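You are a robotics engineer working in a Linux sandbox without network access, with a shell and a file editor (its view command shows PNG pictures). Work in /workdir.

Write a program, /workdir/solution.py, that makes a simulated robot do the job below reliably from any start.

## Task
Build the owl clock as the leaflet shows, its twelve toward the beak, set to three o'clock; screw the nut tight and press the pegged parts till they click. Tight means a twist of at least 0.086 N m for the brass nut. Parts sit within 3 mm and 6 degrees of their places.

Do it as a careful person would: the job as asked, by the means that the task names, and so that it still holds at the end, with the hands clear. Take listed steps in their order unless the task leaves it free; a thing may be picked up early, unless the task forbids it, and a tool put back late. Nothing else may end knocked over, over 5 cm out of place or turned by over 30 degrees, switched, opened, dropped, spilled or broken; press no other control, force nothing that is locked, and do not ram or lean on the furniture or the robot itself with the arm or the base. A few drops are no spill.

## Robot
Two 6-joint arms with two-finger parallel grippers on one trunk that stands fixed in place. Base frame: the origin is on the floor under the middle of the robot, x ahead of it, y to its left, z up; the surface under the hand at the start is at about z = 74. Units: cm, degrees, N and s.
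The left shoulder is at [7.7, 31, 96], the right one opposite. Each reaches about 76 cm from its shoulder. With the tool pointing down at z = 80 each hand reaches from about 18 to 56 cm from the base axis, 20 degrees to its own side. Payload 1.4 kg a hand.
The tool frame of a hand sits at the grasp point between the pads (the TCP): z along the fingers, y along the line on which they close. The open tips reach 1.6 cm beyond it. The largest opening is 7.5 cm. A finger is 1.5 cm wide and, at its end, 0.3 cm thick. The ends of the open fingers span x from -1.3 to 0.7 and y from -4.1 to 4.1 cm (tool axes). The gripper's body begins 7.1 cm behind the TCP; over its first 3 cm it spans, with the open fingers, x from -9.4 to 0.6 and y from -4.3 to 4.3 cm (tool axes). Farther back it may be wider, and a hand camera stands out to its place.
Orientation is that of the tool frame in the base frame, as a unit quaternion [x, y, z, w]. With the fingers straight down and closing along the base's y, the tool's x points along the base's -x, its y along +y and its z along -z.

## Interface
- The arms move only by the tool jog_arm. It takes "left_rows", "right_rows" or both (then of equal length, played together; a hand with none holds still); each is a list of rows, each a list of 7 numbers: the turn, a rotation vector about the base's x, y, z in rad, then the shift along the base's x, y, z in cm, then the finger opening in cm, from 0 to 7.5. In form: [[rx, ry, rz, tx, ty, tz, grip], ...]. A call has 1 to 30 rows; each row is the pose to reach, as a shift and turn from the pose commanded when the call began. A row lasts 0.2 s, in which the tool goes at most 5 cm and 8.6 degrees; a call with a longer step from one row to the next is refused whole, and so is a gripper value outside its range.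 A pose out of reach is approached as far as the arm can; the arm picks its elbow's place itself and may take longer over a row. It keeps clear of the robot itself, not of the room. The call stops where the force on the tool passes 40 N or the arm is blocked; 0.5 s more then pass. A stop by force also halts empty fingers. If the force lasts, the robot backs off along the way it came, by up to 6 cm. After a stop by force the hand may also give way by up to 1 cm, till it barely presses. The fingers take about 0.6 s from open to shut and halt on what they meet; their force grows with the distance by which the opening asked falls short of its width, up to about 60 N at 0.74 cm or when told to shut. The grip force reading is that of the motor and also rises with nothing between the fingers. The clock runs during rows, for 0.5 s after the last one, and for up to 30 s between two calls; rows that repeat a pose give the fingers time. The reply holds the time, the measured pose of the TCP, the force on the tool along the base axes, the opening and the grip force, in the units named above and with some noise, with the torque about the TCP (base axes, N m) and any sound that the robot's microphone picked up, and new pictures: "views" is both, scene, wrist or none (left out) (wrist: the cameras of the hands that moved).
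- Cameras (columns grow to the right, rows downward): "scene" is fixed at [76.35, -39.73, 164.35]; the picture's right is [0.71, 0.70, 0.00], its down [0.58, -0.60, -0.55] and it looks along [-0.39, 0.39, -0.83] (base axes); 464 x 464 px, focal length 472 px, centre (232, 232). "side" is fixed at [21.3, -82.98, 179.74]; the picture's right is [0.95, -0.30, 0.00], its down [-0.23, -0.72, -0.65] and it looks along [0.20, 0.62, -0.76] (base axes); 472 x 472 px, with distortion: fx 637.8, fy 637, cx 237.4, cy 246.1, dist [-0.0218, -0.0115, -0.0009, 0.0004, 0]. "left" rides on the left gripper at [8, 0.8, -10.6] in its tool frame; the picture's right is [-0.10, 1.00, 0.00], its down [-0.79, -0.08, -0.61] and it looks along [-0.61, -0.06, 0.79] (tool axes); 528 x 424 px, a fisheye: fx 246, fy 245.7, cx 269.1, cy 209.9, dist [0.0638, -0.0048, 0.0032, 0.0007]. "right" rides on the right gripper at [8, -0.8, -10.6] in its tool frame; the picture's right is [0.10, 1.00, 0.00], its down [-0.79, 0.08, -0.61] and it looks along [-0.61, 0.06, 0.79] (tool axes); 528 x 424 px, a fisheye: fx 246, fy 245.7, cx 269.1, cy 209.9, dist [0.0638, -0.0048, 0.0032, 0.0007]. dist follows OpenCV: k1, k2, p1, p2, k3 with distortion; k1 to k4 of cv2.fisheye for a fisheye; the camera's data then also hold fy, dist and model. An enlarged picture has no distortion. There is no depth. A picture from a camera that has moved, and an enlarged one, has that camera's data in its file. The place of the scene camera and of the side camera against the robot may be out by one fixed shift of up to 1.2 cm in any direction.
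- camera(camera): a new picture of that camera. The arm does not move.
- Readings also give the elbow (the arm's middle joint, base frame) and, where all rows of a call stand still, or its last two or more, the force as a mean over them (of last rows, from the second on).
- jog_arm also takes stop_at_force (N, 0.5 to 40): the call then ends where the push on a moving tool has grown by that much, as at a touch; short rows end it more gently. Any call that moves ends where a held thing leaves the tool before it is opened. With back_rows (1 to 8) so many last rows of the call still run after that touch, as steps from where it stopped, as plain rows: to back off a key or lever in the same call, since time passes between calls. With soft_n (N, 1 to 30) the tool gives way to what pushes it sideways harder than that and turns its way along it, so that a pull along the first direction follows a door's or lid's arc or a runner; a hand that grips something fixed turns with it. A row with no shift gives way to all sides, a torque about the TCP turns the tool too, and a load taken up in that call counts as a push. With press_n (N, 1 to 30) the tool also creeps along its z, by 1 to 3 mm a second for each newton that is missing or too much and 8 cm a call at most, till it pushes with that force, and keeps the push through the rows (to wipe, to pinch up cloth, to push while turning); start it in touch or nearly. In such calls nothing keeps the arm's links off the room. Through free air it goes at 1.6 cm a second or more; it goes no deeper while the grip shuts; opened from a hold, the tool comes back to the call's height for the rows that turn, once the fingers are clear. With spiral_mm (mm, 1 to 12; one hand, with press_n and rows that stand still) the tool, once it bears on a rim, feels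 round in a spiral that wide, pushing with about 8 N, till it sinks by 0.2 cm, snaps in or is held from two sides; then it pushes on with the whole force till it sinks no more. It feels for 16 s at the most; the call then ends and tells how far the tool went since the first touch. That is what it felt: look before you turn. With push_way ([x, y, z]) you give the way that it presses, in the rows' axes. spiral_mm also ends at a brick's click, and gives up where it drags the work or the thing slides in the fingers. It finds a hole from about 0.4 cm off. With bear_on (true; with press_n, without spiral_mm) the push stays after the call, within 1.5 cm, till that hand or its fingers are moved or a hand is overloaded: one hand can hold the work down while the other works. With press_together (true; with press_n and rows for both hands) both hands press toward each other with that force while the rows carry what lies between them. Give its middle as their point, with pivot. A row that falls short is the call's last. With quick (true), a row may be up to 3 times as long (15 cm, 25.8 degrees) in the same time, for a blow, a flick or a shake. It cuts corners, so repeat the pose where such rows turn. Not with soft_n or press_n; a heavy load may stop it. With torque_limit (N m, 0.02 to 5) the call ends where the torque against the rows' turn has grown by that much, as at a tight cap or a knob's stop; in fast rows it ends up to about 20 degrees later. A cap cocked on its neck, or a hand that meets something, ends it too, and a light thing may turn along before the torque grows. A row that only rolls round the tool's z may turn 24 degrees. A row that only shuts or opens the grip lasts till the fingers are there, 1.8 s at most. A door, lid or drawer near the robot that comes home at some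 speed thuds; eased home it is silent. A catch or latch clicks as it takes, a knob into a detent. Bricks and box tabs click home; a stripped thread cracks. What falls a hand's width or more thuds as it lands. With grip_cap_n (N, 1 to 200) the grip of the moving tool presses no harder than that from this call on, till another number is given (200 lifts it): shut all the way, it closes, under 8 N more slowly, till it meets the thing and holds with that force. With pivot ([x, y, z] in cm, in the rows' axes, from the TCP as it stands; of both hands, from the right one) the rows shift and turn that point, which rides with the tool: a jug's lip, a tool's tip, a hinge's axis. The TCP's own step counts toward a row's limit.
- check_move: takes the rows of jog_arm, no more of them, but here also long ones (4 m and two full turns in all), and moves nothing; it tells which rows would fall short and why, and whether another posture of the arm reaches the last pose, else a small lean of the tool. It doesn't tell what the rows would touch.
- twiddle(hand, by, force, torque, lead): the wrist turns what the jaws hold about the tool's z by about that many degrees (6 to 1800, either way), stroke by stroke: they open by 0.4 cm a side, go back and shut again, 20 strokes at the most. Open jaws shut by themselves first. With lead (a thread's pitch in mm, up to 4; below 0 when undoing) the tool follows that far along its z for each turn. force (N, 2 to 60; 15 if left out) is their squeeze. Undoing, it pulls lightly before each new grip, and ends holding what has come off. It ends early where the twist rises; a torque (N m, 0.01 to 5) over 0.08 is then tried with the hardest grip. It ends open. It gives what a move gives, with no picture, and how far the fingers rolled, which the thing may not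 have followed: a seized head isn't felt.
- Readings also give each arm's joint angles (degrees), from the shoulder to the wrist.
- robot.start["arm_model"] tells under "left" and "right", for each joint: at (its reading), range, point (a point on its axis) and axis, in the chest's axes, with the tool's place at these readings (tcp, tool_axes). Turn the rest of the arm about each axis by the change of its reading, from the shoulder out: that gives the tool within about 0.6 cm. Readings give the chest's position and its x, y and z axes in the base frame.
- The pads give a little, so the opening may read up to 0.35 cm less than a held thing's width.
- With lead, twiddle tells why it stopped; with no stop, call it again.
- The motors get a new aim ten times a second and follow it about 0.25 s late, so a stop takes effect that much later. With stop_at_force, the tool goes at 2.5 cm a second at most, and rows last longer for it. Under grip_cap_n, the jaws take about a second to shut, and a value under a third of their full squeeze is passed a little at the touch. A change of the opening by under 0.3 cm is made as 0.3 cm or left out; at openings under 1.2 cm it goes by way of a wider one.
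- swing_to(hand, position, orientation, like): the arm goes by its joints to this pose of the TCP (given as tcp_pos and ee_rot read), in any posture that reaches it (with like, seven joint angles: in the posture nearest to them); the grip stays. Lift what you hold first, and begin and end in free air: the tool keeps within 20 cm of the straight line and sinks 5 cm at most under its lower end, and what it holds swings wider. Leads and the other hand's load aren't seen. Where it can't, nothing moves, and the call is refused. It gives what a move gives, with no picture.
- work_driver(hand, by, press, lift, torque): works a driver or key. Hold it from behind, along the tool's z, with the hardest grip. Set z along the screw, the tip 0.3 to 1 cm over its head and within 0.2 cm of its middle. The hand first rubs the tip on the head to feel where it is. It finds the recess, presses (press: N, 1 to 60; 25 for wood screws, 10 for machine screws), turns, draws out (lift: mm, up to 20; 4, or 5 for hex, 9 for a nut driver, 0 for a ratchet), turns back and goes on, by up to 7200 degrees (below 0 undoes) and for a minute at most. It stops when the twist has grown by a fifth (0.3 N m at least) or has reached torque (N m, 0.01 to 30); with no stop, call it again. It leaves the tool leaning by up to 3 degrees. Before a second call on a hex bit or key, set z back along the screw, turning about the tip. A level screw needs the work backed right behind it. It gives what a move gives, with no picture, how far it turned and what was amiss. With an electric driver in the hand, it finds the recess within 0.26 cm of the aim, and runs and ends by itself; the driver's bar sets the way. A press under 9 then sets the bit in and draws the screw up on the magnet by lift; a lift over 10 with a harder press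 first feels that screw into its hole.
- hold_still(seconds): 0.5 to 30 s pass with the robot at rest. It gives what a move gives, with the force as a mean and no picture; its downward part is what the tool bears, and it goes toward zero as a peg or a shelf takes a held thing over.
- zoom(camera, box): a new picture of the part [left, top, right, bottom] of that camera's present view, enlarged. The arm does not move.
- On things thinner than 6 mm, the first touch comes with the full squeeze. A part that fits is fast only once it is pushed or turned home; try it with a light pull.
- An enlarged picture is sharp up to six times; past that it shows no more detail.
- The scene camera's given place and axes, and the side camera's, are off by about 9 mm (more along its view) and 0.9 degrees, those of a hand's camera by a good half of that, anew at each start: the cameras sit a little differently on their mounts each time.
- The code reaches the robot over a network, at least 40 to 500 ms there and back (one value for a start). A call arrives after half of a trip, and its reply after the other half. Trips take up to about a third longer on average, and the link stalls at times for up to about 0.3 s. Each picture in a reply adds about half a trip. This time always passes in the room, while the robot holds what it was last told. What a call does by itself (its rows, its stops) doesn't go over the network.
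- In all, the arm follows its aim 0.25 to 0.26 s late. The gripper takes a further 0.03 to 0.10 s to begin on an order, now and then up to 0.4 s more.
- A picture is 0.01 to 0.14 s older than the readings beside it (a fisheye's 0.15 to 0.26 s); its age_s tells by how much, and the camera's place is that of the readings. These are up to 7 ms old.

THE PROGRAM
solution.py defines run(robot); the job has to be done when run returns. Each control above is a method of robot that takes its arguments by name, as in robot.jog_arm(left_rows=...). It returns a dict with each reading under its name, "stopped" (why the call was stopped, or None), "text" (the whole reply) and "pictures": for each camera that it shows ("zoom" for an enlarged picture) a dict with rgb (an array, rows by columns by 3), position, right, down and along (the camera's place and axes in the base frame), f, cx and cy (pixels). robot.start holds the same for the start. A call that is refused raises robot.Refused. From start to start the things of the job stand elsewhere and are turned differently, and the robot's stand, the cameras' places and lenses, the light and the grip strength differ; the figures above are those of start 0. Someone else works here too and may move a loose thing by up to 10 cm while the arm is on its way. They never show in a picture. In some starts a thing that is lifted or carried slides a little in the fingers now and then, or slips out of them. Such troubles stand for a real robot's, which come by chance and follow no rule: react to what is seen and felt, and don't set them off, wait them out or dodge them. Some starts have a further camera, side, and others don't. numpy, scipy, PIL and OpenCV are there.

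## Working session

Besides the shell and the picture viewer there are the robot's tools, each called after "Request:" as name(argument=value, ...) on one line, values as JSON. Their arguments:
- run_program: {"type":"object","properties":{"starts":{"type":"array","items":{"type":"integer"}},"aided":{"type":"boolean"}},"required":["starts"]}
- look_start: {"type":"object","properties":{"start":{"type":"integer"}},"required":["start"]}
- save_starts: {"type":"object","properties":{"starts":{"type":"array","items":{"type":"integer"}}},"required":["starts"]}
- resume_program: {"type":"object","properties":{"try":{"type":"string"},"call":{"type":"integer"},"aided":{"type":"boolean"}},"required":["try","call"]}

Start 0 reads:
time_s: 0.0
left_tcp_pos: [34.5, 49.9, 95.53]
left_ee_rot: [-0.006, 1.0, 0.01, 0.004]
left_contact_force: [0.2, 1.0, 0.1]
left_ft_torque: [-0.03, 0.03, -0.02]
left_finger_gap: 7.5
left_gripper_force: 0.1
left_joint angles: [-31.0, 24.2, 0.0, 80.6, 74.2, 90.6, -30.2]
left_elbow: [16.99, 36.6, 120.09]
right_tcp_pos: [34.4, -19.09, 95.42]
right_ee_rot: [-0.004, 1.0, 0.007, -0.002]
right_contact_force: [0.0, 0.1, -1.4]
right_ft_torque: [-0.01, -0.02, 0.0]
right_finger_gap: 7.5
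right_gripper_force: 0.1
right_joint angles: [18.1, 16.3, 0.0, 91.8, 71.9, 89.2, 17.6]
right_elbow: [14.9, -27.11, 121.29]
chest position: [0.02, 0.01, 95.99]
chest axes: [[1.0, 0.0, 0.0], [0.0, 1.0, 0.0], [0.0, 0.0, 1.0]]
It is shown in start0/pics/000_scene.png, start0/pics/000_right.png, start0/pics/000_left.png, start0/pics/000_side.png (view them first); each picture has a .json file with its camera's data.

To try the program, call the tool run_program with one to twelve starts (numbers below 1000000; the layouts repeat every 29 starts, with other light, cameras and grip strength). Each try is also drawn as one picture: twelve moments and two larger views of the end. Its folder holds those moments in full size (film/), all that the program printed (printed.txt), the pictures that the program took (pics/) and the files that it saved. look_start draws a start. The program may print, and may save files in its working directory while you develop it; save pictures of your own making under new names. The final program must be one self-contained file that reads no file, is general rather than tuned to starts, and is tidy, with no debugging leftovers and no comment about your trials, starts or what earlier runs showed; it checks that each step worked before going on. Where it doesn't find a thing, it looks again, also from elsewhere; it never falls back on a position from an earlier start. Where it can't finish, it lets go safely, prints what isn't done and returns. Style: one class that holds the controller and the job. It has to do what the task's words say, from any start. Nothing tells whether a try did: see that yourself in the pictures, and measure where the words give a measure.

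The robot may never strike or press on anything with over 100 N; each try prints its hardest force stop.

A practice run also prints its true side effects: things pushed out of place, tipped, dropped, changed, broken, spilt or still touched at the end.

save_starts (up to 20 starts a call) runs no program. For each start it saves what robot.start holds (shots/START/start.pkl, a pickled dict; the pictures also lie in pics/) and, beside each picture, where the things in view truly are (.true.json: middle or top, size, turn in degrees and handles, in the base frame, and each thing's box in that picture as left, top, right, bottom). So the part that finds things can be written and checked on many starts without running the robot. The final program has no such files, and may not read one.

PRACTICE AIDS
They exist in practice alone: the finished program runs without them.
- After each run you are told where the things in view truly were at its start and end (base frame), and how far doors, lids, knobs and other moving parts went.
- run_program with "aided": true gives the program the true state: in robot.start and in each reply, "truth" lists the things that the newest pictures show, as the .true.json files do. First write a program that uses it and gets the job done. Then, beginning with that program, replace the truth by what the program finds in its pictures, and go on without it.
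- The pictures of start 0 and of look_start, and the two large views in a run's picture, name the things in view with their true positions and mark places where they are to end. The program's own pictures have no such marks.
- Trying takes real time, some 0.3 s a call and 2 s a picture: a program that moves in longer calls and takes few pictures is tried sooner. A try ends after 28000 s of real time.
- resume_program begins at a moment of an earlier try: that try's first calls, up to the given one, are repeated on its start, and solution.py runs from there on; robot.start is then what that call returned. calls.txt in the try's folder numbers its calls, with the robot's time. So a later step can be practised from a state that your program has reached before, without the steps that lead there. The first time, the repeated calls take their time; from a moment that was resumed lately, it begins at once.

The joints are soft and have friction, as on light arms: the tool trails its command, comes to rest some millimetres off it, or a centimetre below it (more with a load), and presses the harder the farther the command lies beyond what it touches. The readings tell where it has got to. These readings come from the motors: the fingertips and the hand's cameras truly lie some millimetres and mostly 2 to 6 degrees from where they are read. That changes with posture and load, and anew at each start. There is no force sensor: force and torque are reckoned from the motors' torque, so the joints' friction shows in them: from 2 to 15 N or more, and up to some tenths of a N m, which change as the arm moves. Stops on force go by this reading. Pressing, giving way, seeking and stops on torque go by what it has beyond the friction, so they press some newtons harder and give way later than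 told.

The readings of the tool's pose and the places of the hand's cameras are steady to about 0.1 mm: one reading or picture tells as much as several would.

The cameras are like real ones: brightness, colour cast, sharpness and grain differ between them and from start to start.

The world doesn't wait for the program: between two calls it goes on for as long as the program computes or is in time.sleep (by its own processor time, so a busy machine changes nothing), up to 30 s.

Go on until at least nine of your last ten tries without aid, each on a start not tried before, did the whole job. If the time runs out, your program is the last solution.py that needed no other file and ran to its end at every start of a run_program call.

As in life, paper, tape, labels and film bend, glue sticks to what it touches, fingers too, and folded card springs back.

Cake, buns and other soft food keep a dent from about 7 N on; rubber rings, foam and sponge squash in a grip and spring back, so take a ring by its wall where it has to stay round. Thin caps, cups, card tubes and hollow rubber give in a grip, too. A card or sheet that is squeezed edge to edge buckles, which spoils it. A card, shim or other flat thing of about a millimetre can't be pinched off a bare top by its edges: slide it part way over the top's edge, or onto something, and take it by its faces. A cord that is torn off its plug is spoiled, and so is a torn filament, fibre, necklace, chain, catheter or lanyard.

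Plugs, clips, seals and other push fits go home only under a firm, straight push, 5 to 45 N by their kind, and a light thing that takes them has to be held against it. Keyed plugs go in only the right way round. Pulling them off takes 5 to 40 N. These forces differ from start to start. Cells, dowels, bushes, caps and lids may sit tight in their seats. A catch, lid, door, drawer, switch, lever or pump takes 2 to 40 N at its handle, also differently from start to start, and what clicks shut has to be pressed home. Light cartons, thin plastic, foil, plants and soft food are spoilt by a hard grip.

```bash
cd /workdir; ls -laR . | head -60; nproc; free -g; python3 -V; pip list 2>/dev/null
```

```text
.:
total 16
drwxr-xr-x  4 agent agent 4096 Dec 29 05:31 .
drwxr-xr-x 22 root  root  4096 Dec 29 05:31 ..
drwxr-xr-x  2 agent agent 4096 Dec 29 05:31 pics
drwxr-xr-x  3 agent agent 4096 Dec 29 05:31 start0

./pics:
total 8
drwxr-xr-x 2 agent agent 4096 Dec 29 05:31 .
drwxr-xr-x 4 agent agent 4096 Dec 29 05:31 ..

./start0:
total 12
drwxr-xr-x 3 agent agent 4096 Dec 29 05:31 .
drwxr-xr-x 4 agent agent 4096 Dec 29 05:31 ..
drwxr-xr-x 2 agent agent 4096 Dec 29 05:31 pics

./start0/pics:
total 1252
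drwxr-xr-x 2 agent agent   4096 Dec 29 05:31 .
drwxr-xr-x 3 agent agent   4096 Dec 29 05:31 ..
-rw-r--r-- 1 agent agent    271 Jan  1  1970 000_left.json
-rw-r--r-- 1 agent agent 283917 Jan  1  1970 000_left.png
-rw-r--r-- 1 agent agent    271 Jan  1  1970 000_right.json
-rw-r--r-- 1 agent agent 315235 Jan  1  1970 000_right.png
-rw-r--r-- 1 agent agent    196 Jan  1  1970 000_scene.json
-rw-r--r-- 1 agent agent 335603 Jan  1  1970 000_scene.png
-rw-r--r-- 1 agent agent    274 Jan  1  1970 000_side.json
-rw-r--r-- 1 agent agent 319021 Jan  1  1970 000_side.png
2
               total        used        free      shared  buff/cache   available
Mem:               3           0           3           0           0           3
Swap:              0           0           0
Python 3.13.15
```

View /workdir/start0/pics/000_scene.png

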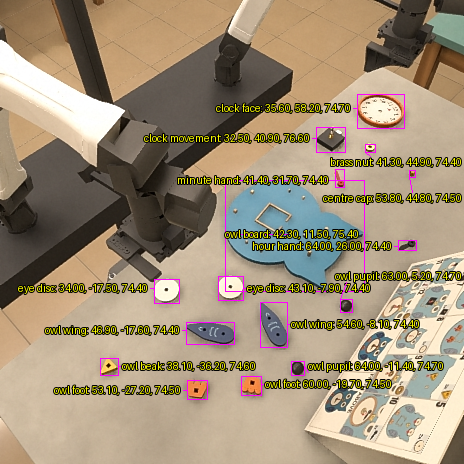

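View /workdir/start0/pics/000_right.png

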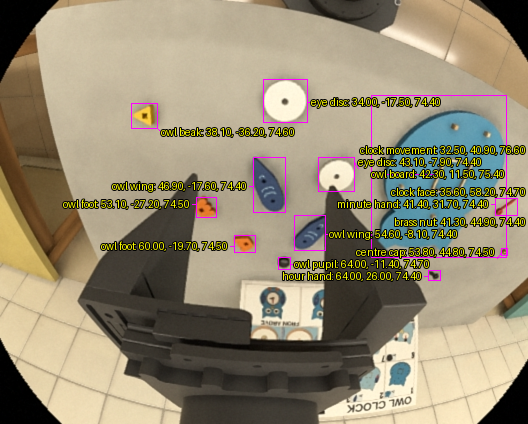

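View /workdir/start0/pics/000_left.png

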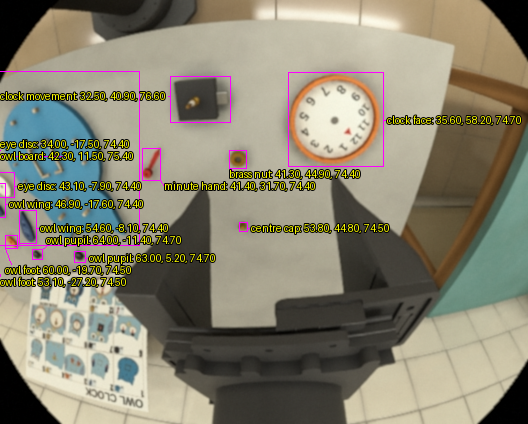

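View /workdir/start0/pics/000_side.png

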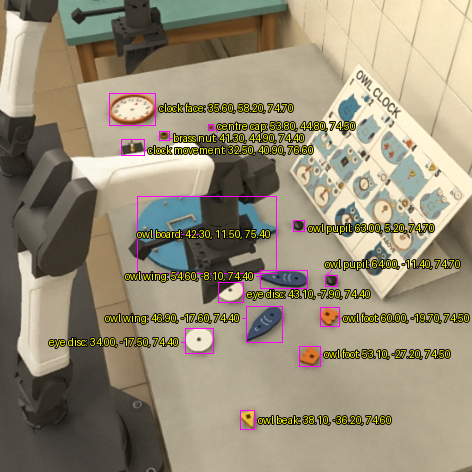

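```bash
cd /workdir; cat start0/pics/*.json; python3 -c "
import numpy, scipy, cv2, PIL; print(numpy.__version__, scipy.__version__, cv2.__version__, PIL.__version__)"; python3 -c "import matplotlib" ; python3 -c "import torch"; python3 -c "import sklearn"; which gcc g++ cc
cat > solution.py <<'EOF'
import numpy as np
from PIL import Image
def run(robot):
    print({k:(v if k not in('pictures',) else list(v)) for k,v in robot.start.items()})
    for cam,box in [('side',[280,60,472,310]),('side',[330,80,410,160]),('side',[380,110,460,190]),('side',[300,120,380,200]),('side',[350,150,430,230]),('side',[290,170,370,250]),('side',[340,200,420,280]),('scene',[300,250,464,464]),('scene',[215,175,345,305]),('scene',[305,85,425,205])]:
        try:
            r=robot.zoom(camera=cam,box=box)
            print(r['text'])
            print({k:(v if k!='rgb' else v.shape) for k,v in r['pictures']['zoom'].items()})
        except Exception as e:
            print(e)
EOF
```

```text
{"position": [26.39, 50.46, 106.16], "right": [0.0847, 0.9963, 0.02], "down": [0.7817, -0.0788, 0.6187], "along": [0.6179, -0.0368, -0.7853], "f": 246.0, "cx": 269.1, "cy": 209.9, "fy": 245.7, "dist": [0.0638, -0.0048, 0.0032, 0.0007], "model": "fisheye", "age_s": 0.181}{"position": [26.49, -20.09, 106.05], "right": [-0.1047, 0.9944, 0.0152], "down": [0.7881, 0.0737, 0.611], "along": [0.6065, 0.076, -0.7915], "f": 246.0, "cx": 269.1, "cy": 209.9, "fy": 245.7, "dist": [0.0638, -0.0048, 0.0032, 0.0007], "model": "fisheye", "age_s": 0.162}{"position": [76.35, -39.73, 164.35], "right": [0.7144, 0.6997, 0.0], "down": [0.5832, -0.5955, -0.5525], "along": [-0.3866, 0.3947, -0.8335], "f": 471.9, "cx": 232.0, "cy": 232.0, "age_s": 0.046}{"position": [21.3, -82.98, 179.74], "right": [0.9541, -0.2994, 0.0], "down":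 [-0.2263, -0.7213, -0.6545], "along": [0.196, 0.6245, -0.756], "f": 637.8, "cx": 237.4, "cy": 246.1, "fy": 637.0, "dist": [-0.0218, -0.0115, -0.0009, 0.0004, 0], "model": "radial", "age_s": 0.023}2.3.5 1.16.1 4.12.0 12.3.0Traceback (most recent call last):
  File "<string>", line 1, in <module>
    import matplotlib
ModuleNotFoundError: No module named 'matplotlib'
Traceback (most recent call last):
  File "<string>", line 1, in <module>
    import torch
ModuleNotFoundError: No module named 'torch'
Traceback (most recent call last):
  File "<string>", line 1, in <module>
    import sklearn
ModuleNotFoundError: No module named 'sklearn'
which: no gcc in (/usr/local/sbin:/usr/local/bin:/usr/sbin:/usr/bin:/sbin:/bin)
which: no g++ in (/usr/local/sbin:/usr/local/bin:/usr/sbin:/usr/bin:/sbin:/bin)
which: no cc in (/usr/local/sbin:/usr/local/bin:/usr/sbin:/usr/bin:/sbin:/bin)
```

Request:
run_program(starts=[0], aided=true)

```text
start 0: the program ran to its end; ended at 3 s after 10 calls; force stops 0; side effects: none; picture: runs/001_start0/film.png
truly, at the start (base frame, cm): owl board middle [42.3, 11.5, 75.4], turned -82.0 degrees; clock face middle [35.6, 58.2, 74.7], turned -36.0 degrees; eye disc middle [43.1, -7.9, 74.4], turned 108.0 degrees; eye disc middle [34.0, -17.5, 74.4], turned -165.0 degrees; clock movement middle [32.5, 40.9, 76.6], turned -1.0 degrees; brass nut middle [41.3, 44.9, 74.4], turned 159.0 degrees; hour hand middle [64.0, 26.0, 74.4], turned -113.0 degrees; minute hand middle [41.4, 31.7, 74.4], turned 53.0 degrees; centre cap middle [53.8, 44.8, 74.5], turned -7.0 degrees; owl wing middle [54.6, -8.1, 74.4], turned -112.0 degrees; owl pupil middle [64.0, -11.4, 74.7], turned 104.0 degrees; owl foot middle [60.0, -19.7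, 74.5], turned 34.0 degrees; owl wing middle [46.9, -17.6, 74.4], turned -60.0 degrees; owl pupil middle [63.0, 5.2, 74.7], turned -121.0 degrees; owl foot middle [53.1, -27.2, 74.5], turned -144.0 degrees; owl beak middle [38.1, -36.2, 74.6], turned 2.0 degrees
truly, at the end (base frame, cm): owl board middle [42.3, 11.5, 75.4], turned -82.0 degrees; clock face middle [35.6, 58.2, 74.7], turned -36.0 degrees; eye disc middle [43.1, -7.9, 74.4], turned 108.0 degrees; eye disc middle [34.0, -17.5, 74.4], turned -165.0 degrees; clock movement middle [32.5, 40.9, 76.6], turned -1.0 degrees; brass nut middle [41.3, 44.9, 74.4], turned 159.0 degrees; hour hand middle [64.0, 26.0, 74.4], turned -113.0 degrees; minute hand middle [41.4, 31.7, 74.4], turned 53.0 degrees; centre cap middle [53.8, 44.8, 74.5], turned -7.0 degrees; owl wing middle [54.6, -8.1, 74.4], turned -112.0 degrees; owl pupil middle [64.0, -11.4, 74.7], turned 104.0 degrees; owl foot middle [60.0, -19.7, 74.5], turned 34.0 degrees; owl wing middle [46.9, -17.6, 74.4], turned -60.0 degrees; owl pupil middle [63.0, 5.2, 74.7], turned -121.0 degrees; owl foot middle [53.1, -27.2, 74.5], turned -144.0 degrees; owl beak middle [38.1, -36.2, 74.6], turned 2.0 degrees
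), 'f': 3744.7, 'cx': -544.0, 'cy': 978.4, 'age_s': 0.049, 'rgb': (472, 472, 3)}
5.86 times; it has an f, cx and cy of its own
{'position': array([ 21.3 , -82.98, 179.74]), 'right': array([ 0.9541, -0.2994,  0.    ]), 'down': array([-0.2263, -0.7213, -0.6545]), 'along': array([ 0.196 ,  0.6245, -0.756 ]), 'f': 3736.9, 'cx': -836.5, 'cy': 800.9, 'age_s': 0.038, 'rgb': (472, 472, 3)}
5.88 times; it has an f, cx and cy of its own
{'position': array([ 21.3 , -82.98, 179.74]), 'right': array([ 0.9541, -0.2994,  0.    ]), 'down': array([-0.2263, -0.7213, -0.6545]), 'along': array([ 0.196 ,  0.6245, -0.756 ]), 'f': 3752.6, 'cx': -368.5, 'cy': 743.5, 'age_s': 0.05, 'rgb': (472, 472, 3)}
5.87 times; it has an f, cx and cy of its own
{'position': array([ 21.3 , -82.98, 179.74]), 'right': array([ 0.9541, -0.2994,  0.    ]), 'down': array([-0.2263, -0.7213, -0.6545]), 'along': array([ 0.196 ,  0.6245, -0.756 ]), 'f': 3744.7, 'cx': -661.3, 'cy': 566.0, 'age_s': 0.029, 'rgb': (472, 472, 3)}
5.89 times; it has an f, cx and cy of its own
{'position': array([ 21.3 , -82.98, 179.74]), 'right': array([ 0.9541, -0.2994,  0.    ]), 'down': array([-0.2263, -0.7213, -0.6545]), 'along': array([ 0.196 ,  0.6245, -0.756 ]), 'f': 3756.5, 'cx': -309.8, 'cy': 448.7, 'age_s': 0.049, 'rgb': (472, 472, 3)}
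5.88 times; it has an f, cx and cy of its own
{'position': array([ 21.3 , -82.98, 179.74]), 'right': array([ 0.9541, -0.2994,  0.    ]), 'down': array([-0.2263, -0.7213, -0.6545]), 'along': array([ 0.196 ,  0.6245, -0.756 ]), 'f': 3748.7, 'cx': -603.3, 'cy': 271.4, 'age_s': 0.028, 'rgb': (472, 472, 3)}
2.17 times; it has an f, cx and cy of its own
{'position': array([ 76.35, -39.73, 164.35]), 'right': array([0.7144, 0.6997, 0.    ]), 'down': array([ 0.5832, -0.5955, -0.5525]), 'along': array([-0.3866,  0.3947, -0.8335]), 'f': 1023.1, 'cx': -39.0, 'cy': -39.0, 'age_s': 0.026, 'rgb': (464, 464, 3)}
3.57 times; it has an f, cx and cy of its own
{'position': array([ 76.35, -39.73, 164.35]), 'right': array([0.7144, 0.6997, 0.    ]), 'down': array([ 0.5832, -0.5955, -0.5525]), 'along': array([-0.3866,  0.3947, -0.8335]), 'f': 1684.2, 'cx': 60.7, 'cy': 203.4, 'age_s': 0.029, 'rgb': (464, 464, 3)}
3.87 times; it has an f, cx and cy of its own
{'position': array([ 76.35, -39.73, 164.35]), 'right': array([0.7144, 0.6997, 0.    ]), 'down': array([ 0.5832, -0.5955, -0.5525]), 'along': array([-0.3866,  0.3947, -0.8335]), 'f': 1824.5, 'cx': -282.3, 'cy': 568.4, 'age_s': 0.048, 'rgb': (464, 464, 3)}
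```

Request:
save_starts(starts=[0,1,2,3,4,5,6,7,8,9,10,11,12,13,14])

```text
shots/0: start.pkl, pics/000_scene.true.json, pics/000_right.true.json, pics/000_left.true.json, pics/000_side.true.json
shots/1: start.pkl, pics/000_scene.true.json, pics/000_right.true.json, pics/000_left.true.json, pics/000_side.true.json
shots/2: start.pkl, pics/000_scene.true.json, pics/000_right.true.json, pics/000_left.true.json, pics/000_side.true.json
shots/3: start.pkl, pics/000_scene.true.json, pics/000_right.true.json, pics/000_left.true.json, pics/000_side.true.json
shots/4: start.pkl, pics/000_scene.true.json, pics/000_right.true.json, pics/000_left.true.json, pics/000_side.true.json
shots/5: start.pkl, pics/000_scene.true.json, pics/000_right.true.json, pics/000_left.true.json, pics/000_side.true.json
shots/6: start.pkl, pics/000_scene.true.json, pics/000_right.true.json, pics/000_left.true.json, pics/000_side.true.json
shots/7: start.pkl, pics/000_scene.true.json, pics/000_right.true.json, pics/000_left.true.json, pics/000_side.true.json
shots/8: start.pkl, pics/000_scene.true.json, pics/000_right.true.json, pics/000_left.true.json, pics/000_side.true.json
shots/9: start.pkl, pics/000_scene.true.json, pics/000_right.true.json, pics/000_left.true.json, pics/000_side.true.json
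shots/10: start.pkl, pics/000_scene.true.json, pics/000_right.true.json, pics/000_left.true.json, pics/000_side.true.json
shots/11: start.pkl, pics/000_scene.true.json, pics/000_right.true.json, pics/000_left.true.json, pics/000_side.true.json
shots/12: start.pkl, pics/000_scene.true.json, pics/000_right.true.json, pics/000_left.true.json, pics/000_side.true.json
shots/13: start.pkl, pics/000_scene.true.json, pics/000_right.true.json, pics/000_left.true.json, pics/000_side.true.json
shots/14: start.pkl, pics/000_scene.true.json, pics/000_right.true.json, pics/000_left.true.json, pics/000_side.true.json
```

```bash
cd /workdir; ls -R runs/001_start0 | head -60; head -c 6000 runs/001_start0/printed.txt; cat shots/0/pics/000_scene.true.json
```

```text
runs/001_start0:
calls.txt
film
film.png
pics
printed.txt
solution.py

runs/001_start0/film:
00_0s.png
01_0s.png
02_0s.png
03_0s.png
04_0s.png
05_0s.png
06_3s.png
07_3s.png
08_3s.png
09_3s.png
10_3s.png
11_3s.png

runs/001_start0/pics:
000_left.json
000_left.png
000_right.json
000_right.png
000_scene.json
000_scene.png
000_side.json
000_side.png
001_zoom.json
001_zoom.png
002_zoom.json
002_zoom.png
003_zoom.json
003_zoom.png
004_zoom.json
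004_zoom.png
005_zoom.json
005_zoom.png
006_zoom.json
006_zoom.png
007_zoom.json
007_zoom.png
008_zoom.json
008_zoom.png
009_zoom.json
009_zoom.png
010_zoom.json
010_zoom.png
{'stopped': None, 'text': 'time_s: 0.0\nleft_tcp_pos: [34.5, 49.9, 95.53]\nleft_ee_rot: [-0.006, 1.0, 0.01, 0.004]\nleft_contact_force: [0.2, 1.0, 0.1]\nleft_ft_torque: [-0.03, 0.03, -0.02]\nleft_finger_gap: 7.5\nleft_gripper_force: 0.1\nleft_joint angles: [-31.0, 24.2, 0.0, 80.6, 74.2, 90.6, -30.2]\nleft_elbow: [16.99, 36.6, 120.09]\nright_tcp_pos: [34.4, -19.09, 95.42]\nright_ee_rot: [-0.004, 1.0, 0.007, -0.002]\nright_contact_force: [0.0, 0.1, -1.4]\nright_ft_torque: [-0.01, -0.02, 0.0]\nright_finger_gap: 7.5\nright_gripper_force: 0.1\nright_joint angles: [18.1, 16.3, 0.0, 91.8, 71.9, 89.2, 17.6]\nright_elbow: [14.9, -27.11, 121.29]\nchest position: [0.02, 0.01, 95.99]\nchest axes: [[1.0, 0.0, 0.0], [0.0, 1.0, 0.0], [0.0, 0.0, 1.0]]', 'time_s': 0.0, 'left_tcp_pos': [34.5, 49.9, 95.53], 'left_ee_rot': [-0.006, 1.0, 0.01, 0.004], 'left_contact_force': [0.2, 1.0, 0.1], 'left_ft_torque': [-0.03, 0.03, -0.02], 'left_finger_gap': 7.5, 'left_gripper_force': 0.1, 'left_joint angles': [-31.0, 24.2, 0.0, 80.6, 74.2, 90.6, -30.2], 'left_elbow': [16.99, 36.6, 120.09], 'right_tcp_pos': [34.4, -19.09, 95.42], 'right_ee_rot': [-0.004, 1.0, 0.007, -0.002], 'right_contact_force': [0.0, 0.1, -1.4], 'right_ft_torque': [-0.01, -0.02, 0.0], 'right_finger_gap': 7.5, 'right_gripper_force': 0.1, 'right_joint angles': [18.1, 16.3, 0.0, 91.8, 71.9, 89.2, 17.6], 'right_elbow': [14.9, -27.11, 121.29], 'chest position': [0.02, 0.01, 95.99], 'chest axes': [[1.0, 0.0, 0.0], [0.0, 1.0, 0.0], [0.0, 0.0, 1.0]], 'truth': [{'name': 'owl board', 'centre': [42.3, 11.5, 75.4], 'size': [23.6, 28.9, 2.9], 'yaw': -82.0, 'tilt': 0, 'foot_top_z':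 [74.0, 76.9]}, {'name': 'clock face', 'centre': [35.6, 58.2, 74.7], 'size': [12.3, 12.3, 1.4], 'yaw': -36.0, 'tilt': 0, 'foot_top_z': [74.0, 75.4]}, {'name': 'eye disc', 'centre': [43.1, -7.9, 74.4], 'size': [5.2, 4.9, 0.9], 'yaw': 108.0, 'tilt': 0, 'foot_top_z': [74.0, 74.9]}, {'name': 'eye disc', 'centre': [34.0, -17.5, 74.4], 'size': [5.2, 4.9, 0.9], 'yaw': -165.0, 'tilt': 0, 'foot_top_z': [74.0, 74.9]}, {'name': 'clock movement', 'centre': [32.5, 40.9, 76.6], 'size': [5.2, 6.6, 5.2], 'yaw': -1.0, 'tilt': 0, 'foot_top_z': [74.0, 79.2]}, {'name': 'brass nut', 'centre': [41.3, 44.9, 74.4], 'size': [2.4, 2.4, 0.8], 'yaw': 159.0, 'tilt': 0, 'foot_top_z': [74.0, 74.8]}, {'name': 'hour hand', 'centre': [64.0, 26.0, 74.4], 'size': [4.3, 1.5, 0.8], 'yaw': -113.0, 'tilt': 0, 'foot_top_z': [74.0, 74.8]}, {'name': 'minute hand', 'centre': [41.4, 31.7, 74.4], 'size': [1.5, 5.8, 0.8], 'yaw': 53.0, 'tilt': 0, 'foot_top_z': [74.0, 74.8]}, {'name': 'centre cap', 'centre': [53.8, 44.8, 74.5], 'size': [1.3, 1.3, 1.1], 'yaw': -7.0, 'tilt': 0, 'foot_top_z': [74.0, 75.1]}, {'name': 'owl wing', 'centre': [54.6, -8.1, 74.4], 'size': [3.6, 9.8, 0.9], 'yaw': -112.0, 'tilt': 0, 'foot_top_z': [74.0, 74.9]}, {'name': 'owl pupil', 'centre': [64.0, -11.4, 74.7], 'size': [2.4, 2.4, 1.4], 'yaw': 104.0, 'tilt': 0, 'foot_top_z': [74.0, 75.4]}, {'name': 'owl foot', 'centre': [60.0, -19.7, 74.5], 'size': [3.7, 2.9, 0.9], 'yaw': 34.0, 'tilt': 0, 'foot_top_z': [74.0, 74.9]}, {'name': 'owl wing', 'centre': [46.9, -17.6, 74.4], 'size': [3.6, 9.8, 0.9], 'yaw': -60.0, 'tilt': 0, 'foot_top_z': [74.0, 74.9]}, {'name': 'owl pupil', 'centre': [63.0, 5.2, 74.7], 'size': [2.4, 2.4, 1.4], 'yaw': -121.0, 'tilt': 0, 'foot_top_z': [74.0, 75.4]}, {'name': 'owl foot', 'centre': [53.1, -27.2, 74.5], 'size': [3.7, 2.9, 0.9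], 'yaw': -144.0, 'tilt': 0, 'foot_top_z': [74.0, 74.9]}, {'name': 'owl beak', 'centre': [38.1, -36.2, 74.6], 'size': [2.8, 2.8, 1.2], 'yaw': 2.0, 'tilt': 0, 'foot_top_z': [74.0, 75.2]}], 'pictures': ['scene', 'right', 'left', 'side'], 'arm_model': {'left': {'at': [-30.97, 24.21, 0.0, 80.62, 74.17, 90.63, -30.23], 'range': [[-148.0, 173.0], [-88.0, 118.0], [0.0, 0.0], [2.0, 175.0], [-88.0, 88.0], [2.0, 178.0], [-118.0, 118.0]], 'point': [[6.0, 30.0, -4.09], [7.72, 31.03, 0.0], [7.72, 31.03, 0.0], [17.0, 36.6, 24.08], [38.62, 49.58, 23.61], [42.12, 51.68, 16.28], [38.76, 49.71, 12.68]], 'axis': [[0.0, 0.0, -1.0], [-0.5147, 0.8574, 0.0], [0.0, 0.0, 0.0], [-0.5147, 0.8574, 0.0], [-0.5147, 0.8574, 0.0], [0.8573, 0.5146, 0.0175], [-0.0093, -0.0185, 0.9998]], 'slides': [False, False, False, False, False, False, False], 'tcp': [34.49, 49.9, -0.46], 'tool_axes': [[-0.9999, -0.013, -0.0095], [-0.0132, 0.9997, 0.0184], [0.0093, 0.0185, -0.9998]]}, 'right': {'at': [18.07, 16.27, 0.0, 91.83, 71.86, 89.16, 17.63], 'range': [[-148.0, 173.0], [-88.0, 118.0], [0.0, 0.0], [2.0, 175.0], [-88.0, 88.0], [2.0, 178.0], [-118.0, 118.0]], 'point': [[6.0, -30.0, -4.09], [7.9, -29.38, 0.0], [7.9, -29.38, 0.0], [14.93, -27.08, 25.34], [38.84, -19.28, 23.43], [42.6, -18.06, 16.04], [38.84, -19.23, 12.51]], 'axis': [[0.0, 0.0, 1.0], [-0.3102, 0.9507, 0.0], [0.0, 0.0, 0.0], [-0.3102, 0.9507, 0.0], [-0.3102, 0.9507, 0.0], [-0.9507, -0.3102, -0.0007], [-0.0038, 0.0141, -0.9999]], 'slides': [False, False, False, False, False, False, False], 'tcp': [34.39, -19.08, -0.58], 'tool_axes': [[-1.0, -0.0078, 0.0037], [-0.0077, 0.9999, 0.0142], [-0.0038, 0.0141, -0.9999]]}}}
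1.88 times; it has an f, cx and cy of its own
{'position': array([ 21.3 , -82.98, 179.74]), 'right': array([ 0.9541, -0.2994,  0.    ]), 'down': array([-0.2263, -0.7213, -0.6545]), 'along': array([ 0.196 ,  0.6245, -0.756 ]), 'f': 1197.8, 'cx': 5.4, 'cy': 351.2, 'age_s': 0.039, 'rgb': (472, 472, 3)}
5.87 times; it has an f, cx and cy of its own
{'position': array([ 21.3 , -82.98, 179.74]), 'right': array([ 0.9541, -0.2994,  0.    ]), 'down': array([-0.2263, -0.7213, -0.6545]), 'along': array([ 0.196 ,  0.6245, -0.756 ]), 'f': 3744.7, 'cx': -544.0, 'cy': 978.4, 'age_s': 0.049, 'rgb': (472, 472, 3)}
5.86 times; it has an f, cx and cy of its own
{'position': array([ 21.3 , -82.98, 179.74]), 'right': array([ 0.9541, -0.2994,  0.    ]), 'down': array([-0.2263, -0.7213, -0.6545]), 'along': array([ 0.196 ,  0.6245, -0.756 ]), 'f': 3736.9, 'cx': -836.5, 'cy': 800.9, 'age_s': 0.038, 'rgb': (472, 472{"time_s": 0.0, "things": [{"name": "owl board", "centre": [42.3, 11.5, 75.4], "size": [23.6, 28.9, 2.9], "yaw": -82.0, "tilt": 0, "foot_top_z": [74.0, 76.9], "box": [225, 180, 364, 291]}, {"name": "clock face", "centre": [35.6, 58.2, 74.7], "size": [12.3, 12.3, 1.4], "yaw": -36.0, "tilt": 0, "foot_top_z": [74.0, 75.4], "box": [357, 94, 404, 128]}, {"name": "eye disc", "centre": [43.1, -7.9, 74.4], "size": [5.2, 4.9, 0.9], "yaw": 108.0, "tilt": 0, "foot_top_z": [74.0, 74.9], "box": [218, 276, 243, 300]}, {"name": "eye disc", "centre": [34.0, -17.5, 74.4], "size": [5.2, 4.9, 0.9], "yaw": -165.0, "tilt": 0, "foot_top_z": [74.0, 74.9], "box": [154, 279, 179, 303]}, {"name": "clock movement", "centre": [32.5, 40.9, 76.6], "size": [5.2, 6.6, 5.2], "yaw": -1.0, "tilt": 0, "foot_top_z": [74.0, 79.2], "box": [316, 127, 345, 152]}, {"name": "brass nut", "centre": [41.3, 44.9, 74.4], "size": [2.4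, 2.4, 0.8], "yaw": 159.0, "tilt": 0, "foot_top_z": [74.0, 74.8], "box": [365, 144, 375, 152]}, {"name": "hour hand", "centre": [64.0, 26.0, 74.4], "size": [4.3, 1.5, 0.8], "yaw": -113.0, "tilt": 0, "foot_top_z": [74.0, 74.8], "box": [398, 240, 416, 250]}, {"name": "minute hand", "centre": [41.4, 31.7, 74.4], "size": [1.5, 5.8, 0.8], "yaw": 53.0, "tilt": 0, "foot_top_z": [74.0, 74.8], "box": [335, 169, 344, 187]}, {"name": "centre cap", "centre": [53.8, 44.8, 74.5], "size": [1.3, 1.3, 1.1], "yaw": -7.0, "tilt": 0, "foot_top_z": [74.0, 75.1], "box": [409, 170, 415, 177]}, {"name": "owl wing", "centre": [54.6, -8.1, 74.4], "size": [3.6, 9.8, 0.9], "yaw": -112.0, "tilt": 0, "foot_top_z": [74.0, 74.9], "box": [260, 302, 287, 347]}, {"name": "owl pupil", "centre": [64.0, -11.4, 74.7], "size": [2.4, 2.4, 1.4], "yaw": 104.0, "tilt": 0, "foot_top_z": [74.0, 75.4], "box": [291, 361, 304, 375]}, {"name": "owl foot", "centre": [60.0, -19.7, 74.5], "size": [3.7, 2.9, 0.9], "yaw": 34.0, "tilt": 0, "foot_top_z": [74.0, 74.9], "box": [241, 376, 261, 395]}, {"name": "owl wing", "centre": [46.9, -17.6, 74.4], "size": [3.6, 9.8, 0.9], "yaw": -60.0, "tilt": 0, "foot_top_z": [74.0, 74.9], "box": [186, 322, 234, 344]}, {"name": "owl pupil", "centre": [63.0, 5.2, 74.7], "size": [2.4, 2.4, 1.4], "yaw": -121.0, "tilt": 0, "foot_top_z": [74.0, 75.4], "box": [340, 299, 352, 312]}, {"name": "owl foot", "centre": [53.1, -27.2, 74.5], "size": [3.7, 2.9, 0.9], "yaw": -144.0, "tilt": 0, "foot_top_z": [74.0, 74.9], "box": [187, 380, 207, 399]}, {"name": "owl beak", "centre": [38.1, -36.2, 74.6], "size": [2.8, 2.8, 1.2], "yaw": 2.0, "tilt": 0, "foot_top_z": [74.0, 75.2], "box": [100, 358, 118, 375]}]}
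```

```bash
cd /workdir; mkdir -p tmp; cat > mont.py <<'EOF'
import sys
from PIL import Image
def mont(files,out,cols=3,scale=1.0):
    ims=[Image.open(f).convert('RGB') if isinstance(f,str) else f for f in files]
    ims=[i.resize((int(i.width*scale),int(i.height*scale)),Image.LANCZOS) for i in ims]
    w=max(i.width for i in ims);h=max(i.height for i in ims)
    rows=(len(ims)+cols-1)//cols
    M=Image.new('RGB',(w*cols,h*rows))
    for k,i in enumerate(ims): M.paste(i,((k%cols)*w,(k//cols)*h))
    M.save(out)
if __name__=='__main__':
    mont(sys.argv[4:],sys.argv[1],int(sys.argv[2]),float(sys.argv[3]))
EOF
P=runs/001_start0/pics; python3 mont.py tmp/a.png 2 1.5 $P/001_zoom.png $P/008_zoom.png $P/009_zoom.png $P/010_zoom.png;  python3 mont.py tmp/b.png 3 1.1 $P/00[2-7]_zoom.png
```

```text
(no output)
```

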